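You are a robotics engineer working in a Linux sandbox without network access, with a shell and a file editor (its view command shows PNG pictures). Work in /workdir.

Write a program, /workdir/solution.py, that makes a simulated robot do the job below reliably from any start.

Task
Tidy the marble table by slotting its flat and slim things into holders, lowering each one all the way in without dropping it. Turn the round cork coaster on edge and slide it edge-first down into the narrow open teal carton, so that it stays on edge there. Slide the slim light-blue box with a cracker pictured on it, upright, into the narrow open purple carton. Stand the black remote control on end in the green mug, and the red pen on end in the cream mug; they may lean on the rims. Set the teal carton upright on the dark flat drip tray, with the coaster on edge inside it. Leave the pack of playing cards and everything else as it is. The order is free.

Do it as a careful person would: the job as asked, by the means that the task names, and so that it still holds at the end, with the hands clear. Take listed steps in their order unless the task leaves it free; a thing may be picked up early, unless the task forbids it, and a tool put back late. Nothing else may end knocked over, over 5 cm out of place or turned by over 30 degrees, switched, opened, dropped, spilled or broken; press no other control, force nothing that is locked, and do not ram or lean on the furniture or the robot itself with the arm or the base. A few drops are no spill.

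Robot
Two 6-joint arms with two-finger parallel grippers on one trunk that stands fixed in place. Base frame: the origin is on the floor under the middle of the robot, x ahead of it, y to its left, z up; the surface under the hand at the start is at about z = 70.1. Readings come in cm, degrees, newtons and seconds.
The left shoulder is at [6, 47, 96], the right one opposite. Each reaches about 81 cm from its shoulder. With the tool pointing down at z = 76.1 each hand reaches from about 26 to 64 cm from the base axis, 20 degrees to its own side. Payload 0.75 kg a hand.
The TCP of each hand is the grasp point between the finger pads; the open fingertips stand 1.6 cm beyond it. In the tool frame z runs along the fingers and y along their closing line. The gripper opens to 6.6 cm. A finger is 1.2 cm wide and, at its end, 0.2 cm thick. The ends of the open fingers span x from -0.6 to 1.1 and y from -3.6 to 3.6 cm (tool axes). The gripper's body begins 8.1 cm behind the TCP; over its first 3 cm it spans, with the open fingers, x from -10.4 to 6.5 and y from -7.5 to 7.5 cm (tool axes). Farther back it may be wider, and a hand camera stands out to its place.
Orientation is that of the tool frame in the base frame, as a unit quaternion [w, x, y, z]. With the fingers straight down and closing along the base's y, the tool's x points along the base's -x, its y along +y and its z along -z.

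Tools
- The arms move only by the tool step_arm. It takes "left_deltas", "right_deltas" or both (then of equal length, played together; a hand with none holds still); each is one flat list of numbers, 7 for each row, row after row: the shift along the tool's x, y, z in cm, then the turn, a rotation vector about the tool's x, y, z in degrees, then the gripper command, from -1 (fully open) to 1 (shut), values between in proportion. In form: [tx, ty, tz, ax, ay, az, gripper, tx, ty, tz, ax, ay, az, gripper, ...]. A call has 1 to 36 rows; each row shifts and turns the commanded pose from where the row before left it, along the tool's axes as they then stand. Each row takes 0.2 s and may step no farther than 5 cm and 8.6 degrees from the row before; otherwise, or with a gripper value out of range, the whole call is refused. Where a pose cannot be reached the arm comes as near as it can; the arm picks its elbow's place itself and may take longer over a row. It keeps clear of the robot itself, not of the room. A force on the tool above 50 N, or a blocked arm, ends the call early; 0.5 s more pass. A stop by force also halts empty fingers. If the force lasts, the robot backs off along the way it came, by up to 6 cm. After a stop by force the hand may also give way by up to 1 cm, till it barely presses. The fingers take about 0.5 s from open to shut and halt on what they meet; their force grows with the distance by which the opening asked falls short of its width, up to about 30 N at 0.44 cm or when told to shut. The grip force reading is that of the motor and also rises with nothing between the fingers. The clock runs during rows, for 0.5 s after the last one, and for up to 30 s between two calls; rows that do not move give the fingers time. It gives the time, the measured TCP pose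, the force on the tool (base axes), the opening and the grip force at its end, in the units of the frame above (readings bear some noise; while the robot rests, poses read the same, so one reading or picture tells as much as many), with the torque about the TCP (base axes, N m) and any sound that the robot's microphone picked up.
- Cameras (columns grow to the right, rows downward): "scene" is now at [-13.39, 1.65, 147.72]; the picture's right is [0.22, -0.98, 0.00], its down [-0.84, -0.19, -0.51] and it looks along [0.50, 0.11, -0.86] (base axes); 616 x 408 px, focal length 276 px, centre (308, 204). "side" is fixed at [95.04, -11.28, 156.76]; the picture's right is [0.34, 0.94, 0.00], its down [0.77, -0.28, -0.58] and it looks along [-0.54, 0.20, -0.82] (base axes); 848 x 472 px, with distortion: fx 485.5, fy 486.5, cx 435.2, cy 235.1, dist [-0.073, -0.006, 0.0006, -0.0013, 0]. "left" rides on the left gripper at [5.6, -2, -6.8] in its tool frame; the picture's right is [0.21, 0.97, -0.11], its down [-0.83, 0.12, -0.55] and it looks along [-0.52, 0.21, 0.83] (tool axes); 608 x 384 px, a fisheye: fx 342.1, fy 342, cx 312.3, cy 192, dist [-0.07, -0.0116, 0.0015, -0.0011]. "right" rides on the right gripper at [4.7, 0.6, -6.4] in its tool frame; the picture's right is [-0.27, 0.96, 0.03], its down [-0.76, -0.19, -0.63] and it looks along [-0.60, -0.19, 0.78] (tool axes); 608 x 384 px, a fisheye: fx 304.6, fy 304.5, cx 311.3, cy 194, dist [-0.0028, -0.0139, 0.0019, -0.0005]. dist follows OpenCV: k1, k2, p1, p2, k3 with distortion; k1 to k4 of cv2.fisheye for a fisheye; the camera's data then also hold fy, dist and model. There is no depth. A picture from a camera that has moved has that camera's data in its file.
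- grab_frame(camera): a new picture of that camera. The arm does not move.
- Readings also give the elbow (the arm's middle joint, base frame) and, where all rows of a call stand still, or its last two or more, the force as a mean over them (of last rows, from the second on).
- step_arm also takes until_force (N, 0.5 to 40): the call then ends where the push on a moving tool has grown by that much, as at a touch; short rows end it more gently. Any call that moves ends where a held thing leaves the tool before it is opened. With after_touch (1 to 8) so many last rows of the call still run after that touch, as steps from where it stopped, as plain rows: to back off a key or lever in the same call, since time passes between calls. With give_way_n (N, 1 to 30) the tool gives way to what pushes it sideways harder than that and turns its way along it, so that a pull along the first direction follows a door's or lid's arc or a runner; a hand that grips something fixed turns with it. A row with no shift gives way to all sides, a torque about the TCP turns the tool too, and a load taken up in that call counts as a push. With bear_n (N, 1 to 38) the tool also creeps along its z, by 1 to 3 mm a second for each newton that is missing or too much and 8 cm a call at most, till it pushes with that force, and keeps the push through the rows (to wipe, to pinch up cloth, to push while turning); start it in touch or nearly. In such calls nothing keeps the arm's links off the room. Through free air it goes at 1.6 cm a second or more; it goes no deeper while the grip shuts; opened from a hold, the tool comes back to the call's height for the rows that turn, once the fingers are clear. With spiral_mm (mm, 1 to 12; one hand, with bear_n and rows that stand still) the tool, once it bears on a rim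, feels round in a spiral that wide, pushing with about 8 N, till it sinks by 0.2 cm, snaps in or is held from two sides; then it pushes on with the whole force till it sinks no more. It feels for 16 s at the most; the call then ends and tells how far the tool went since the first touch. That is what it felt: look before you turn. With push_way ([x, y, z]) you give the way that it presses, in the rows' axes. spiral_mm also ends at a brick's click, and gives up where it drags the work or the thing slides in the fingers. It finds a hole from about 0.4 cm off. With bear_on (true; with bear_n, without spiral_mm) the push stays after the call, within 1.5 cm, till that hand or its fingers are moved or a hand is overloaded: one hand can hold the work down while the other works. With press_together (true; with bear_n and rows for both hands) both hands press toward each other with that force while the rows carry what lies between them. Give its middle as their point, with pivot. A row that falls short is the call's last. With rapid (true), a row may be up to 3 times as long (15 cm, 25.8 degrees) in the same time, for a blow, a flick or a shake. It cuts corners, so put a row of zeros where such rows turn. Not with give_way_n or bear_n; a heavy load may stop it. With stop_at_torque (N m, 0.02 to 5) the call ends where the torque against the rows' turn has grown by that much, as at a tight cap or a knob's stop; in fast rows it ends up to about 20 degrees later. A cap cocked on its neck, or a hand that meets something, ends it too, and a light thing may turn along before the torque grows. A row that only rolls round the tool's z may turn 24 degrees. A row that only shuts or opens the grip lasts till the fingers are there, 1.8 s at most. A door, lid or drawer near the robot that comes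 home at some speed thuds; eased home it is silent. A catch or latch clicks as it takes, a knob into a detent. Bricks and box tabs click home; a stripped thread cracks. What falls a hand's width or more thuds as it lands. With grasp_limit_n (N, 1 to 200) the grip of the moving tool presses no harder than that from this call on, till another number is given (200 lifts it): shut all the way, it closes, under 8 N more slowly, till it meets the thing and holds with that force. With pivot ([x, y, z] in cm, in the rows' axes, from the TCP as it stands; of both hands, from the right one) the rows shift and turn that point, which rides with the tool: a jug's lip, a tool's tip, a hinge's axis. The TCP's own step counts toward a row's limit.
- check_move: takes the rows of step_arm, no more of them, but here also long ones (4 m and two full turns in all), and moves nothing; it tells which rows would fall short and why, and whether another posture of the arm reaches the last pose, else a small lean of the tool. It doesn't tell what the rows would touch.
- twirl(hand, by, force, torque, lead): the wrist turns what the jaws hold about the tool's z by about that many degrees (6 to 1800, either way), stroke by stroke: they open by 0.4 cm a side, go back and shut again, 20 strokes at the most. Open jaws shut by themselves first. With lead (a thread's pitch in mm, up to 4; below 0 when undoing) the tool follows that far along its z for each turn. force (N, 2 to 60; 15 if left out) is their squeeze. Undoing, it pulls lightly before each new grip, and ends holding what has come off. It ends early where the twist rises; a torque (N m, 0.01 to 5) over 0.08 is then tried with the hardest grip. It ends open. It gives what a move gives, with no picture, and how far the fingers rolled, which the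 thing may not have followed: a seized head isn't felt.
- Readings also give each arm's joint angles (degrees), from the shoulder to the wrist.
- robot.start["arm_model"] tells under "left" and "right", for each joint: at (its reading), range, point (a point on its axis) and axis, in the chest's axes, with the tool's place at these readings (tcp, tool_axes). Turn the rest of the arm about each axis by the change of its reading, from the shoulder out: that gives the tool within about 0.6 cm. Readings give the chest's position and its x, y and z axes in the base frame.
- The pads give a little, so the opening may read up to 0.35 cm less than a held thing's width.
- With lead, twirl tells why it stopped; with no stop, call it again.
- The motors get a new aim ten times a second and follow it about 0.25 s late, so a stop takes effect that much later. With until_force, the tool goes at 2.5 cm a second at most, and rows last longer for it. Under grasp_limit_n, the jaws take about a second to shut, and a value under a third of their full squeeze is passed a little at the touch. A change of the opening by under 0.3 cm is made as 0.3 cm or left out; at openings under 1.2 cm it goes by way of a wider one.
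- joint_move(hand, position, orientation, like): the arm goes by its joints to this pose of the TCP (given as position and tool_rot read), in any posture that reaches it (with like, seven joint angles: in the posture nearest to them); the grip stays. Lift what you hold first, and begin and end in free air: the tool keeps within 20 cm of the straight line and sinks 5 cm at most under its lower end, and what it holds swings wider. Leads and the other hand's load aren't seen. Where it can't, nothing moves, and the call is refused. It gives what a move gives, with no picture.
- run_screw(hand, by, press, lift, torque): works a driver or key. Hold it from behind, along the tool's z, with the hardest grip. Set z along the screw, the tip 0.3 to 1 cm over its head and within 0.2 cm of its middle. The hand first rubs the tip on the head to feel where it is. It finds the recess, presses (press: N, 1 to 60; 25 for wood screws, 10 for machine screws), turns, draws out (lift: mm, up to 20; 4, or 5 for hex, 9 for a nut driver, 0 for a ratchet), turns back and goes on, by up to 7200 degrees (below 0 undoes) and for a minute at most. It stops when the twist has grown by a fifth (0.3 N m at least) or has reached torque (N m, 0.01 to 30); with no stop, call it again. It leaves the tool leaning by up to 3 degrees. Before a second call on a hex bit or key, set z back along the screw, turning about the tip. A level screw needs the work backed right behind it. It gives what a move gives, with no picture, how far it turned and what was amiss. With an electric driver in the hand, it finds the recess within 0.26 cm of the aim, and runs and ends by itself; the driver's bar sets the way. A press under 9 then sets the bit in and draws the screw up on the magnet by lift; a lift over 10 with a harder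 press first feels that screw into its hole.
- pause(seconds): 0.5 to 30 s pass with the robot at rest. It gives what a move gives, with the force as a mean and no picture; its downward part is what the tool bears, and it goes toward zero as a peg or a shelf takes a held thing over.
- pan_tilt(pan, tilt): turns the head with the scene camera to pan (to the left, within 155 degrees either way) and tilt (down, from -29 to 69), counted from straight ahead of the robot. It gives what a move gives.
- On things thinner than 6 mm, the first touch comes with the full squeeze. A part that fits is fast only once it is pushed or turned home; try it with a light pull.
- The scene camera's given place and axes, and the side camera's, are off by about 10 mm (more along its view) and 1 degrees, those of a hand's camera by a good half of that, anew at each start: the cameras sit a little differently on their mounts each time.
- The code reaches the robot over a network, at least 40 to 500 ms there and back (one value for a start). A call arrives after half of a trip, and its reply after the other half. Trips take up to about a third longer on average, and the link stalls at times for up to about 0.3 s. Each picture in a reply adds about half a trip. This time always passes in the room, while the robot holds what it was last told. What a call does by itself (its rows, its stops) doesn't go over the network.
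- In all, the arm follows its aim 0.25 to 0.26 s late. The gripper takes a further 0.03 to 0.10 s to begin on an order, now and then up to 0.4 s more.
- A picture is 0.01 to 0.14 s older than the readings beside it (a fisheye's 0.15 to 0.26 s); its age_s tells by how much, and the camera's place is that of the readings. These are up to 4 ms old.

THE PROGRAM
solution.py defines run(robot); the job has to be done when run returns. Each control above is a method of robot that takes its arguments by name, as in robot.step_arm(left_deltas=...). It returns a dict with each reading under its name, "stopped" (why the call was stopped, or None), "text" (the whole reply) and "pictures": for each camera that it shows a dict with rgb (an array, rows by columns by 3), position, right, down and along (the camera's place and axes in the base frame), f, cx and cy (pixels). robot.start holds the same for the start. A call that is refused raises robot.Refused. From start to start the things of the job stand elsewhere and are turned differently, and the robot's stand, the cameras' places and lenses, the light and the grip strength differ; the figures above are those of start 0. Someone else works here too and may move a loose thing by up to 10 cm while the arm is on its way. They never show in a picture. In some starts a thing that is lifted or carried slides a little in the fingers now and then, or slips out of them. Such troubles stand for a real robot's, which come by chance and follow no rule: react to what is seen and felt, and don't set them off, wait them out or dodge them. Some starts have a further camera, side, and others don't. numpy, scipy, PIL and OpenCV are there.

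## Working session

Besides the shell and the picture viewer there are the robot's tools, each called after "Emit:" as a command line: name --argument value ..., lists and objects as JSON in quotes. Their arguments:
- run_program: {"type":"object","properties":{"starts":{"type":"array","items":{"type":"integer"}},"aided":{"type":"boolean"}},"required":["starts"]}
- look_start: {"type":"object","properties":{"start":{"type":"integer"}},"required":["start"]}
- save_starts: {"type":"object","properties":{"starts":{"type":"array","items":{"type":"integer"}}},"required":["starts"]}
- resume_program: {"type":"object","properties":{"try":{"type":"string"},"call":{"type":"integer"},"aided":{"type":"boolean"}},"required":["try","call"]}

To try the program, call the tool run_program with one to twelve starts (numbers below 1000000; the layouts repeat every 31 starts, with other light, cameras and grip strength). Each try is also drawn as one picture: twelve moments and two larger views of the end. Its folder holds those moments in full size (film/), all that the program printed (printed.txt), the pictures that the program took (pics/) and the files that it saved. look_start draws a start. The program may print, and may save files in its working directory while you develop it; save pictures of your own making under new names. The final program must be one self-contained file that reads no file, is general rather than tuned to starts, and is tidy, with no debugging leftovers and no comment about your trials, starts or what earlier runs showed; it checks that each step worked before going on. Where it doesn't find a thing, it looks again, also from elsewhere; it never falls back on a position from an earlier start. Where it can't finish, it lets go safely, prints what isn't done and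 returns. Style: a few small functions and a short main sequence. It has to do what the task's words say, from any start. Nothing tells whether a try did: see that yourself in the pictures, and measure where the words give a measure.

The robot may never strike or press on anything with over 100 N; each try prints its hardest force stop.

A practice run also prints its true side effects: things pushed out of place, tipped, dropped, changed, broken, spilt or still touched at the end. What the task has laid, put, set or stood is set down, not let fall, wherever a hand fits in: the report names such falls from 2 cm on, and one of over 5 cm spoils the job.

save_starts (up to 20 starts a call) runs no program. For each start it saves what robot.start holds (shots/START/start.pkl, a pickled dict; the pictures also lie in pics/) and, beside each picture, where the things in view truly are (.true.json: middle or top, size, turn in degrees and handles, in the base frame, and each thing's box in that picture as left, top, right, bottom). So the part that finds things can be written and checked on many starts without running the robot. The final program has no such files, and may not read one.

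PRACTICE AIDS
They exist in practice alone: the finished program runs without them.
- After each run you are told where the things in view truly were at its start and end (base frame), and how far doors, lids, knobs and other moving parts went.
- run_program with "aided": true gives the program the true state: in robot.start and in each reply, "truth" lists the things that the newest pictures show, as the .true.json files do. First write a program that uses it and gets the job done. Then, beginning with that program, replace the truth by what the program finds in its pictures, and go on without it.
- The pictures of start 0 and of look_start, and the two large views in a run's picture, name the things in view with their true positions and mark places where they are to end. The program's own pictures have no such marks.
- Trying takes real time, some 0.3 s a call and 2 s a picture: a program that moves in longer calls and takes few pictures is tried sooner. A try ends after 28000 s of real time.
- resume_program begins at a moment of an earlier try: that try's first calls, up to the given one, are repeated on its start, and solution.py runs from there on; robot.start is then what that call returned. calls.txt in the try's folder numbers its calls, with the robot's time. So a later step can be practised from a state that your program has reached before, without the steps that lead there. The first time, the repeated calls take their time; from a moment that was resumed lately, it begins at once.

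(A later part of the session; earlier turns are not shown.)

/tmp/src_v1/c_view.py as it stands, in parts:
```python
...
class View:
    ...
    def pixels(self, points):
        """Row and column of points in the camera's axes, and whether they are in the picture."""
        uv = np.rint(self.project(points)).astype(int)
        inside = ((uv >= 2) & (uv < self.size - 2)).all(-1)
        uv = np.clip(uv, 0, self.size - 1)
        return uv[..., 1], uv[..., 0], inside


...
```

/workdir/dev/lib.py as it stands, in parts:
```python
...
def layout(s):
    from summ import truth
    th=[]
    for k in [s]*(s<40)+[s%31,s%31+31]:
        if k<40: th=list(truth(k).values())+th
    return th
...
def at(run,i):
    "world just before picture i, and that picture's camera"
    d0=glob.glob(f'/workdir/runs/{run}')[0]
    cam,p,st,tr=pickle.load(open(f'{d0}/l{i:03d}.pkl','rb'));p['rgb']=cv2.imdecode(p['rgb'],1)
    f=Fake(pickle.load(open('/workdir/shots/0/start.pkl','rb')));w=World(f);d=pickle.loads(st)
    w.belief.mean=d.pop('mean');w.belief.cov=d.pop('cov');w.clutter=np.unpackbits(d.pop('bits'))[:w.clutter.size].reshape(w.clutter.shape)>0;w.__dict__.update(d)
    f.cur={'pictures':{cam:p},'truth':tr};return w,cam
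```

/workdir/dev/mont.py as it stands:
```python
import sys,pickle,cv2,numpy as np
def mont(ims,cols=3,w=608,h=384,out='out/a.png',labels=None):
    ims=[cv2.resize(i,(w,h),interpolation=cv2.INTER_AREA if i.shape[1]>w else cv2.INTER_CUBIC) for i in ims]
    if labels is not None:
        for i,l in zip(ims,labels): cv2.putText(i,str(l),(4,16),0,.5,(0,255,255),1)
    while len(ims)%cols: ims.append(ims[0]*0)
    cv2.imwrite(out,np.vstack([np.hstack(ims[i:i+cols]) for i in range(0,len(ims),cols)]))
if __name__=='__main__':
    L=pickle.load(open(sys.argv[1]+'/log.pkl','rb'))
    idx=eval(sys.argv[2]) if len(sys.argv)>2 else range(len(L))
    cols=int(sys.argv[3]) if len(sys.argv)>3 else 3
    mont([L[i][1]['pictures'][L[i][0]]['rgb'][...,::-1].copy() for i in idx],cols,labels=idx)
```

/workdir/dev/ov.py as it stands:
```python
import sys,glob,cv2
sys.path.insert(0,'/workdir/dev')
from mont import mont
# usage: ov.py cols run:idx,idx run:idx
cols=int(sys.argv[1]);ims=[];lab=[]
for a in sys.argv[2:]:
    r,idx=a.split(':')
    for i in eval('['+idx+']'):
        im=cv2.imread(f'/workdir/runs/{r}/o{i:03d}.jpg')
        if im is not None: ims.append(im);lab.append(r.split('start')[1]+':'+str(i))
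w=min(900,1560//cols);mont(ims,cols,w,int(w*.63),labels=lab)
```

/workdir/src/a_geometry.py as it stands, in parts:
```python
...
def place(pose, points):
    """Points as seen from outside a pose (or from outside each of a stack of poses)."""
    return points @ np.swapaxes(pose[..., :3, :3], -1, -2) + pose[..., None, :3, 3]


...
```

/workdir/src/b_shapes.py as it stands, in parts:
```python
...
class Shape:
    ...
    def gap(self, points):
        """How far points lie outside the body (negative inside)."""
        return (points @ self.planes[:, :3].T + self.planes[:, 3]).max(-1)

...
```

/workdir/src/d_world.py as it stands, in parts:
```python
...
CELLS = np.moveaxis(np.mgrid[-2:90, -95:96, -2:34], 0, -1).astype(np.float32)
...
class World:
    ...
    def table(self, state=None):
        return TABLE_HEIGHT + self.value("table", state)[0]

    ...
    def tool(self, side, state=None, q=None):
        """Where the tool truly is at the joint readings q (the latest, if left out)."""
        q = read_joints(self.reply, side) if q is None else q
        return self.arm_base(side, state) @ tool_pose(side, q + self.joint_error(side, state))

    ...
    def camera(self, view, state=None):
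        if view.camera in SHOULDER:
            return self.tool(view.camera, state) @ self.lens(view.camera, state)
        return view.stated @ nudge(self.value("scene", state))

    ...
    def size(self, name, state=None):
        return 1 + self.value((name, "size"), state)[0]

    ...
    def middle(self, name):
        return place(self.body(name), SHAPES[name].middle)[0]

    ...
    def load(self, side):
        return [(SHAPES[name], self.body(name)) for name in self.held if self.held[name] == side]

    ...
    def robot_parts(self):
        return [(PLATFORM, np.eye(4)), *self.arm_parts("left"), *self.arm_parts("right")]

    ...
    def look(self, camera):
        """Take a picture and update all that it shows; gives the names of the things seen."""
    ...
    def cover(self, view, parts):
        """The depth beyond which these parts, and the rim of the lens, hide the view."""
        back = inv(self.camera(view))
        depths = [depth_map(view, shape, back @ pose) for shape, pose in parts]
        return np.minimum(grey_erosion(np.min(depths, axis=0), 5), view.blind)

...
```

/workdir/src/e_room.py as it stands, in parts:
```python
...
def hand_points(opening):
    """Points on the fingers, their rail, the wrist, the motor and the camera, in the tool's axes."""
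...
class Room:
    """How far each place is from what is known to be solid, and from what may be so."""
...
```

View /workdir/out/a.png

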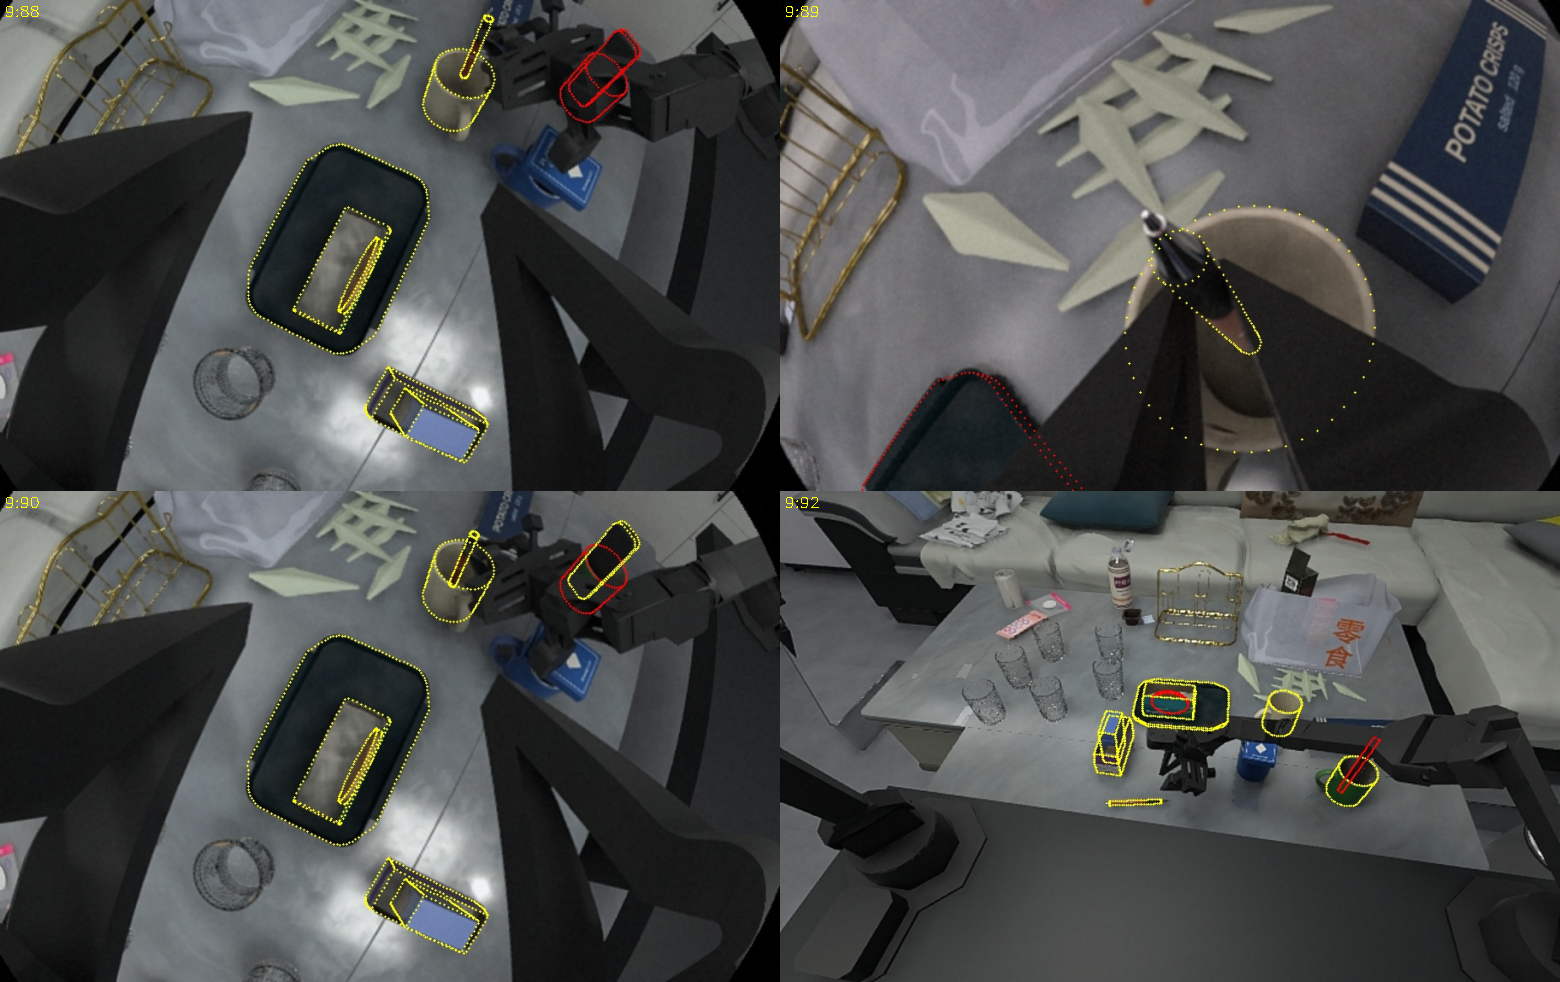

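```bash
cd /workdir && export OMP_NUM_THREADS=1 && cat > /tmp/a.py <<'E'
exec(open('/workdir/dev/lib.py').read())
for i in (89,106,140):
    w,c=at('039_start9',i)
    T=w.tool('right');H=hand_points(0.87);P=place(T,H);R=Room(w,'pen')
    print(i,T[:3].round(2).tolist(),'table',round(w.table(),1))
    for nm,f in (('solid',R.solid),('doubt',R.doubtful)):
        g=R.gap(f,P);k=np.argsort(g)[:3];print(nm,[(H[j].round(1).tolist(),P[j].round(1).tolist(),round(float(g[j]),1)) for j in k])
    print('mug',w.middle('cream mug').round(1),'remote',w.middle('remote').round(1))
    c,p,st,tr=pickle.load(open(f'runs/039_start9/l{i+1:03d}.pkl','rb'));print([(t['name'],t.get('centre'),t['yaw'],t.get('tilt')) for t in tr if t['name'] in('mug','pack of cards','pen','remote control')])
E
python3 /tmp/a.py | cut -c1-400; sed -n 95,155p src/b_shapes.py; python3 - <<'E'
import pickle,cv2
c,p,st,tr=pickle.load(open('/workdir/runs/039_start9/l090.pkl','rb'));im=cv2.imdecode(p['rgb'],1)[...,::-1]
cv2.imwrite('/workdir/out/a.png',cv2.resize((255*(im[0:200,290:560]/255.)**0.6).astype('uint8'),None,fx=4,fy=4,interpolation=cv2.INTER_CUBIC))
E
```

```text
89 [[0.51, -0.5, 0.7, 56.03], [-0.3, -0.87, -0.4, -14.61], [0.81, -0.01, -0.59, 83.88]] table 69.7
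solid [([-0.3, 0.6, 1.6], [56.7, -15.7, 82.7], 3.2), ([-0.3, -0.6, 1.6], [57.3, -14.6, 82.7], 3.2), ([-1.3, 1.6, -0.7], [54.1, -15.4, 83.2], 3.8)]
doubt [([-11.0, 2.3, -13.6], [39.7, -7.9, 82.9], 3.6), ([-11.0, 2.3, -9.0], [43.0, -9.7, 80.2], 4.0), ([-11.0, -2.3, -9.0], [45.3, -5.7, 80.3], 7.2)]
mug [ 56.8 -15.6  74.8] remote [ 39.1 -29.9  79.5]
[('remote control', [39.4, -29.7, 79.0], 151.0, 90), ('mug', None, 91.0, None), ('pen', [57.3, -14.9, 80.0], 176.0, 91), ('mug', None, 118.0, None), ('mug', [56.1, -13.5, 74.3], 118.0, 0), ('pack of cards', [41.2, -9.4, 79.9], -95.0, 0), ('mug', [43.7, -9.2, 74.3], 1.0, 0)]
106 [[0.5, -0.5, 0.71, 56.23], [-0.29, -0.87, -0.4, -14.59], [0.81, -0.0, -0.58, 84.07]] table 69.8
solid [([-0.3, 0.6, 1.6], [56.9, -15.7, 82.9], 3.4), ([-0.3, -0.6, 1.6], [57.5, -14.6, 82.9], 3.4), ([-1.3, 1.6, -0.7], [54.3, -15.3, 83.4], 3.9)]
doubt [([-11.0, 2.3, -13.6], [39.9, -7.9, 83.0], 3.7), ([-11.0, 2.3, -9.0], [43.2, -9.7, 80.4], 4.1), ([-11.0, -2.3, -9.0], [45.5, -5.8, 80.4], 7.4)]
mug [ 56.9 -15.5  74.9] remote [ 39.1 -29.7  79.3]
[('remote control', [39.4, -29.7, 79.0], 151.0, 90), ('mug', None, 91.0, None), ('pen', [57.4, -14.9, 80.2], -176.0, 90), ('mug', None, 118.0, None), ('mug', [56.1, -13.5, 74.3], 118.0, 0), ('pack of cards', [41.3, -9.4, 80.0], -94.0, 1), ('mug', [43.7, -9.2, 74.3], 1.0, 1)]
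140 [[0.48, -0.52, 0.7, 56.06], [-0.3, -0.86, -0.42, -14.57], [0.82, -0.01, -0.57, 84.27]] table 69.8
solid [([-0.3, 0.6, 1.6], [56.7, -15.7, 83.1], 3.6), ([-0.3, -0.6, 1.6], [57.4, -14.6, 83.1], 3.6), ([-1.3, 1.6, -0.7], [54.1, -15.3, 83.6], 4.0)]
doubt [([-11.0, 2.3, -13.6], [40.0, -7.5, 83.0], 3.9), ([-11.0, 2.3, -9.0], [43.2, -9.4, 80.3], 4.2), ([-11.0, -2.3, -9.0], [45.6, -5.5, 80.4], 7.5)]
mug [ 56.8 -15.5  74.9] remote [ 39.3 -29.7  79.2]
[('remote control', [39.4, -29.7, 79.0], 151.0, 90), ('mug', None, 91.0, None), ('pen', [57.3, -14.9, 80.4], -178.0, 91), ('mug', None, 118.0, None), ('mug', [56.1, -13.5, 74.3], 118.0, 0), ('pack of cards', [41.6, -9.2, 79.9], -93.0, 0), ('mug', [43.8, -9.2, 74.3], 2.0, 0)]
def carton(colour):
    def paint(point, normal):
        if abs(normal[Z]) > 0.9:
            return "card" if normal[Z] > 0 else None
        label = abs(normal[X]) > 0.7 and normal[Z] < 0.05
        return None if label or point[Z] < 0.3 else colour
    return Shape(np.r_[slab(13.0, 5.85, [0, 4.4]), slab(12.4, 5.25, [7.5])], paint, 0.14, sliver=0.13)


def mug(colour):
    def paint(point, normal):
        return "cream" if normal[Z] > 0.9 else colour
    return Shape(slab(7.75, 7.75, [0.3, 9.45], 3.87), paint, headings=[0])


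def cracker_box():
    def paint(point, normal):
        pictured = abs(normal[X]) > 0.9 and 0.4 < point[Z] < 6
        return None if pictured else "light blue"
    return Shape(slab(6.7, 3.82, [0, 12.5]), paint)


def pen():
    def paint(point, normal):
        return "red" if point[X] < 2 else "black"
    barrel = place(shift(z=0.5) @ turn(Y, 90), slab(1, 1, [-6.3, 5.4], 0.5))
    return Shape(barrel, paint, halo=0.8, headings=range(0, 360, 8))


def finger(sign):
    """The tapering end of a finger, measured from its pad."""
    sections = np.r_[block([-0.22, 0.76], [0, 0.15], [1.6]), block([-1.79, 1.97], [0.4], [-3]),
                     block([-2.3, 1.69], [2.12], [-3])]
    return Shape(sections * [1, sign, 1], rough=0.01,
                 paint=lambda point, normal: "black" if point[Z] > -1.5 else None)


SHAPES = {
    "coaster": Shape(slab(9.55, 9.55, [0, 0.6], 4.77), "cork", headings=[0]),
    "green mug": mug("green"),
    "cracker box": cracker_box(),
    "purple carton": carton("purple"),
    "teal carton": carton("teal"),
    "cream mug": mug("cream"),
    "remote": Shape(slab(17.6, 4.55, [0.3, 1.45], 1.4), "black", rough=0.12, halo=1.2),
    "pen": pen(),
    "tray": Shape(np.r_[slab(24.8, 15.3, [0.5, 1.5], 3), slab(16.4, 17.6, [0.5, 1.3])],
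                  "slate", rough=0.35, halo=1.5),
}
FINGERS = {sign: finger(sign) for sign in (-1, 1)}
KNUCKLES = {sign: Shape(block([-2.6, 3.0], [0.5 * sign, 2.8 * sign], [-3.0, -7.3]))
            for sign in (-1, 1)}
PALM = [Shape(block([-3.2, 3.2], [-7.5, 7.5], [-7.3, -9.7])),
        Shape(block([-3.2, 3.2], [-3.2, 3.2], [-9.7, -22.5])),
        Shape(block([-10.6, -3.2], [-2.4, 2.4], [-9.0, -13.6]))]
ARM = Shape(block([-3, 3], [-3.5, 3.5], [-2, 31]))
FOOT = Shape(np.r_[slab(19, 19, [-12.6, -5], 9.5), slab(10, 10, [2], 5)])
PLATFORM_EDGE = 18.0
PLATFORM = Shape(block([-22, PLATFORM_EDGE], [-60, 60], [75.2, 83.4]))
```

View /workdir/out/a.png

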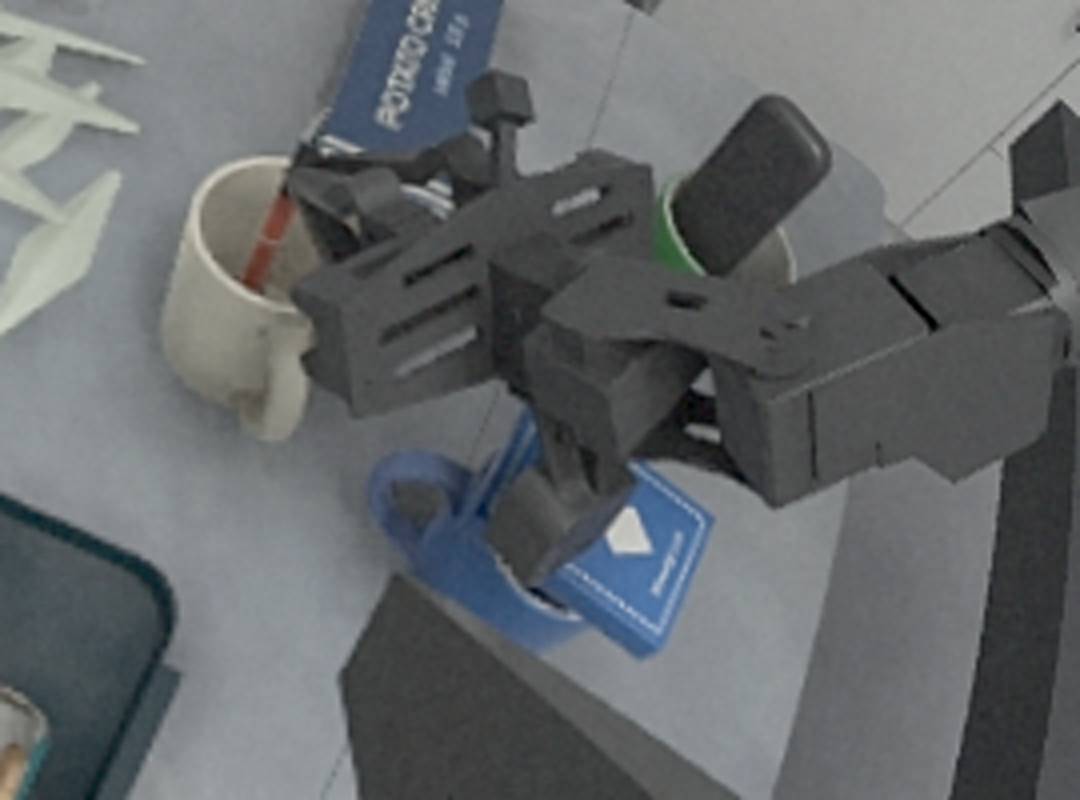

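```bash
cd /workdir && export OMP_NUM_THREADS=1 && cat > dev/g13.py <<'E'
# how much of the blue mug / cards / glasses is left in the clutter map
exec(open('/workdir/dev/lib.py').read())
import os,re
def share(bits,c,r,z0,z1):
    cl=np.unpackbits(bits)[:CELLS[...,0].size].reshape(CELLS.shape[:3])>0
    m=(norm(CELLS[...,:2]-c,axis=-1)<r)&(CELLS[...,2]>=z0)&(CELLS[...,2]<=z1);return cl[m].mean()
for d in sorted(sum((glob.glob('/workdir/runs/'+p) for p in sys.argv[1].split(',')),[])):
    F=sorted(glob.glob(d+'/l[0-9]*.pkl'))
    if not F: continue
    th=layout(int(re.findall(r'start(\d+)',d)[0]));c=[t for t in th if t['name']=='pack of cards'][0]['centre'][:2]
    gl={tuple(t['centre'][:2]) for t in th if t['name']=='embossed glass'}
    if len(sys.argv)>2:
        last=2
        for f in F:
            s=share(pickle.loads(pickle.load(open(f,'rb'))[2])['bits'],c,3,3,10)
            if s<last-0.03: print(os.path.basename(f),round(s,2));last=s
    b=pickle.loads(pickle.load(open(F[-1],'rb'))[2])['bits']
    print(os.path.basename(d),'cards %.2f'%share(b,c,3,3,10),'glasses',sorted(round(float(share(b,g,3,3,9)),1) for g in gl)[:6])
E
python3 dev/g13.py 039_start9 all; python3 dev/g13.py '03[1579]*,02[37]*' | head -70
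```

```text
l000.pkl 1.0
l070.pkl 0.82
l072.pkl 0.49
l074.pkl 0.42
039_start9 cards 0.42 glasses [0.2, 0.8]
023_start39 cards 0.93 glasses [0.5, 1.0]
023_start42 cards 1.00 glasses [0.5, 0.5, 0.9]
023_start54 cards 1.00 glasses [1.0]
023_start55 cards 0.99 glasses [0.7, 1.0]
023_start70 cards 0.95 glasses [0.9, 1.0]
023_start73 cards 0.89 glasses [0.5, 0.5, 1.0]
023_start85 cards 1.00 glasses [1.0]
023_start86 cards 1.00 glasses [0.2, 0.6]
027_start108 cards 0.99 glasses [1.0, 1.0]
027_start109 cards 1.00 glasses [0.3, 1.0, 1.0]
027_start110 cards 0.94 glasses [1.0]
027_start111 cards 1.00 glasses [1.0, 1.0]
027_start112 cards 1.00 glasses [1.0]
027_start42 cards 0.99 glasses [0.5, 0.5, 0.9]
027_start54 cards 0.00 glasses [0.8]
027_start86 cards 0.94 glasses [0.3, 1.0]
031_start113 cards 1.00 glasses [0.8, 0.9]
031_start114 cards 0.96 glasses [1.0, 1.0]
031_start115 cards 0.84 glasses [0.3, 1.0]
031_start116 cards 1.00 glasses [1.0]
031_start117 cards 0.90 glasses [0.7, 1.0]
031_start118 cards 0.99 glasses [1.0, 1.0]
031_start119 cards 1.00 glasses [0.5, 1.0]
031_start120 cards 0.55 glasses [0.9, 1.0]
031_start121 cards 0.98 glasses []
031_start122 cards 0.97 glasses [1.0, 1.0]
031_start54 cards 1.00 glasses [1.0]
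031_start86 cards 0.95 glasses [0.6, 1.0]
035_start117 cards 0.93 glasses [0.9, 1.0]
035_start119 cards 1.00 glasses [0.6, 1.0]
035_start122 cards 0.98 glasses [0.7, 1.0]
035_start123 cards 1.00 glasses [0.9]
035_start124 cards 0.98 glasses [0.7, 0.9, 1.0]
035_start125 cards 1.00 glasses [0.6, 1.0]
035_start126 cards 1.00 glasses [0.3, 0.5, 0.6]
035_start127 cards 1.00 glasses [0.7, 1.0]
035_start128 cards 1.00 glasses [1.0]
035_start129 cards 1.00 glasses [1.0]
035_start130 cards 0.99 glasses [1.0]
035_start86 cards 0.99 glasses [0.8, 1.0]
039_start127 cards 1.00 glasses [0.9, 0.9]
039_start131 cards 0.75 glasses [0.9, 1.0]
039_start132 cards 0.95 glasses [0.5, 0.8]
039_start133 cards 1.00 glasses [1.0, 1.0]
039_start134 cards 0.92 glasses [0.5, 0.8]
039_start135 cards 0.91 glasses [0.4, 0.6, 0.6]
039_start136 cards 0.27 glasses [0.7]
039_start137 cards 0.99 glasses [0.8, 0.9]
039_start138 cards 0.69 glasses [0.9]
039_start139 cards 0.99 glasses [1.0, 1.0]
039_start140 cards 0.99 glasses [0.5, 1.0, 1.0]
039_start9 cards 0.42 glasses [0.2, 0.8]
```

```bash
cd /workdir && export OMP_NUM_THREADS=1 && for r in 039_start136 039_start138 031_start120 039_start131 027_start54; do python3 dev/g13.py $r all | tr '\n' ' '; echo; done; python3 dev/ov.py 3 039_start9:69,71,73
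```

```text
l000.pkl 1.0 l021.pkl 0.27 039_start136 cards 0.27 glasses [0.7] 
l000.pkl 1.0 l001.pkl 0.69 039_start138 cards 0.69 glasses [0.9] 
l000.pkl 1.0 l024.pkl 0.66 l071.pkl 0.55 031_start120 cards 0.55 glasses [0.9, 1.0] 
l000.pkl 1.0 l076.pkl 0.96 l078.pkl 0.75 039_start131 cards 0.75 glasses [0.9, 1.0] 
l000.pkl 1.0 l079.pkl 0.61 l082.pkl 0.19 l144.pkl 0.0 027_start54 cards 0.00 glasses [0.8] 
```

View /workdir/out/a.png

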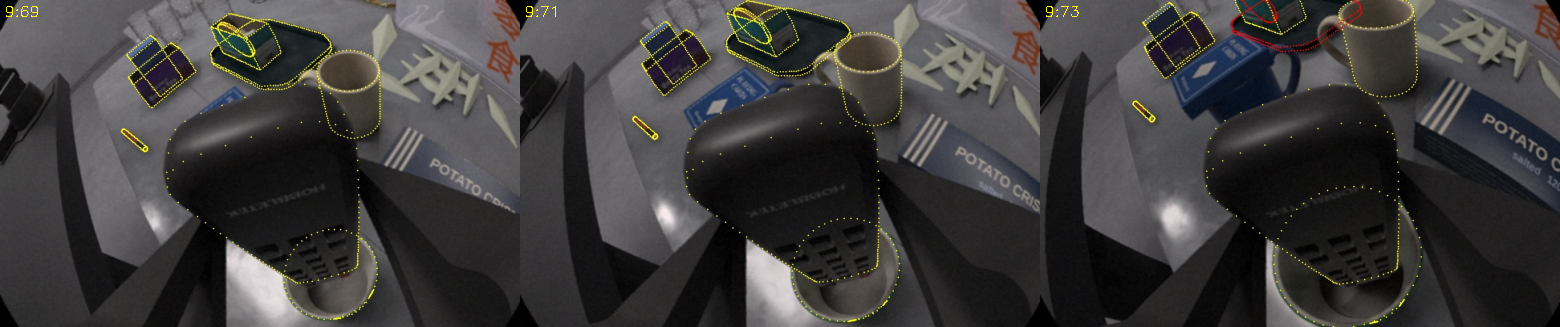

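```bash
cd /workdir && export OMP_NUM_THREADS=1 && cat > dev/bare.py <<'E'
exec(open('/workdir/dev/lib.py').read())
ims=[];lab=[]
for a in sys.argv[1:]:
    run,I=a.split(':')
    for i in map(int,I.split(',')):
        w,cam=at(run,i);p=w.robot.cur['pictures'][cam];c0=w.clutter.copy();seen=w.look(cam);v=w.views[cam]
        im=cv2.imread(f'runs/{run}/o{i:03d}.jpg');k=im.shape[1]/v.size[0];im=cv2.resize(im,tuple(v.size)).astype(float);im[...,1]+=60*v.bare
        im[...,0]+=60*cv2.resize(np.isfinite(w.cover(v,w.robot_parts())).astype(np.float32),tuple(v.size))
        im=im.clip(0,255).astype(np.uint8)
        c=[t for t in layout(int(run[9:])) if t['name']=='pack of cards'][0]['centre'][:2]
        P=CELLS[c0&~w.clutter&(norm(CELLS[...,:2]-c,axis=-1)<3)]+[0,0,w.table()]
        if len(P):
            r,cc,_=v.pixels(place(inv(w.camera(v)),P));im[r,cc]=(0,0,255)
        ims.append(im);lab.append(run[9:]+':'+str(i))
mont(ims,2,700,450,labels=lab)
E
python3 dev/bare.py 039_start136:20 039_start138:0 031_start120:23 039_start131:77
```

```text
(no output)
```

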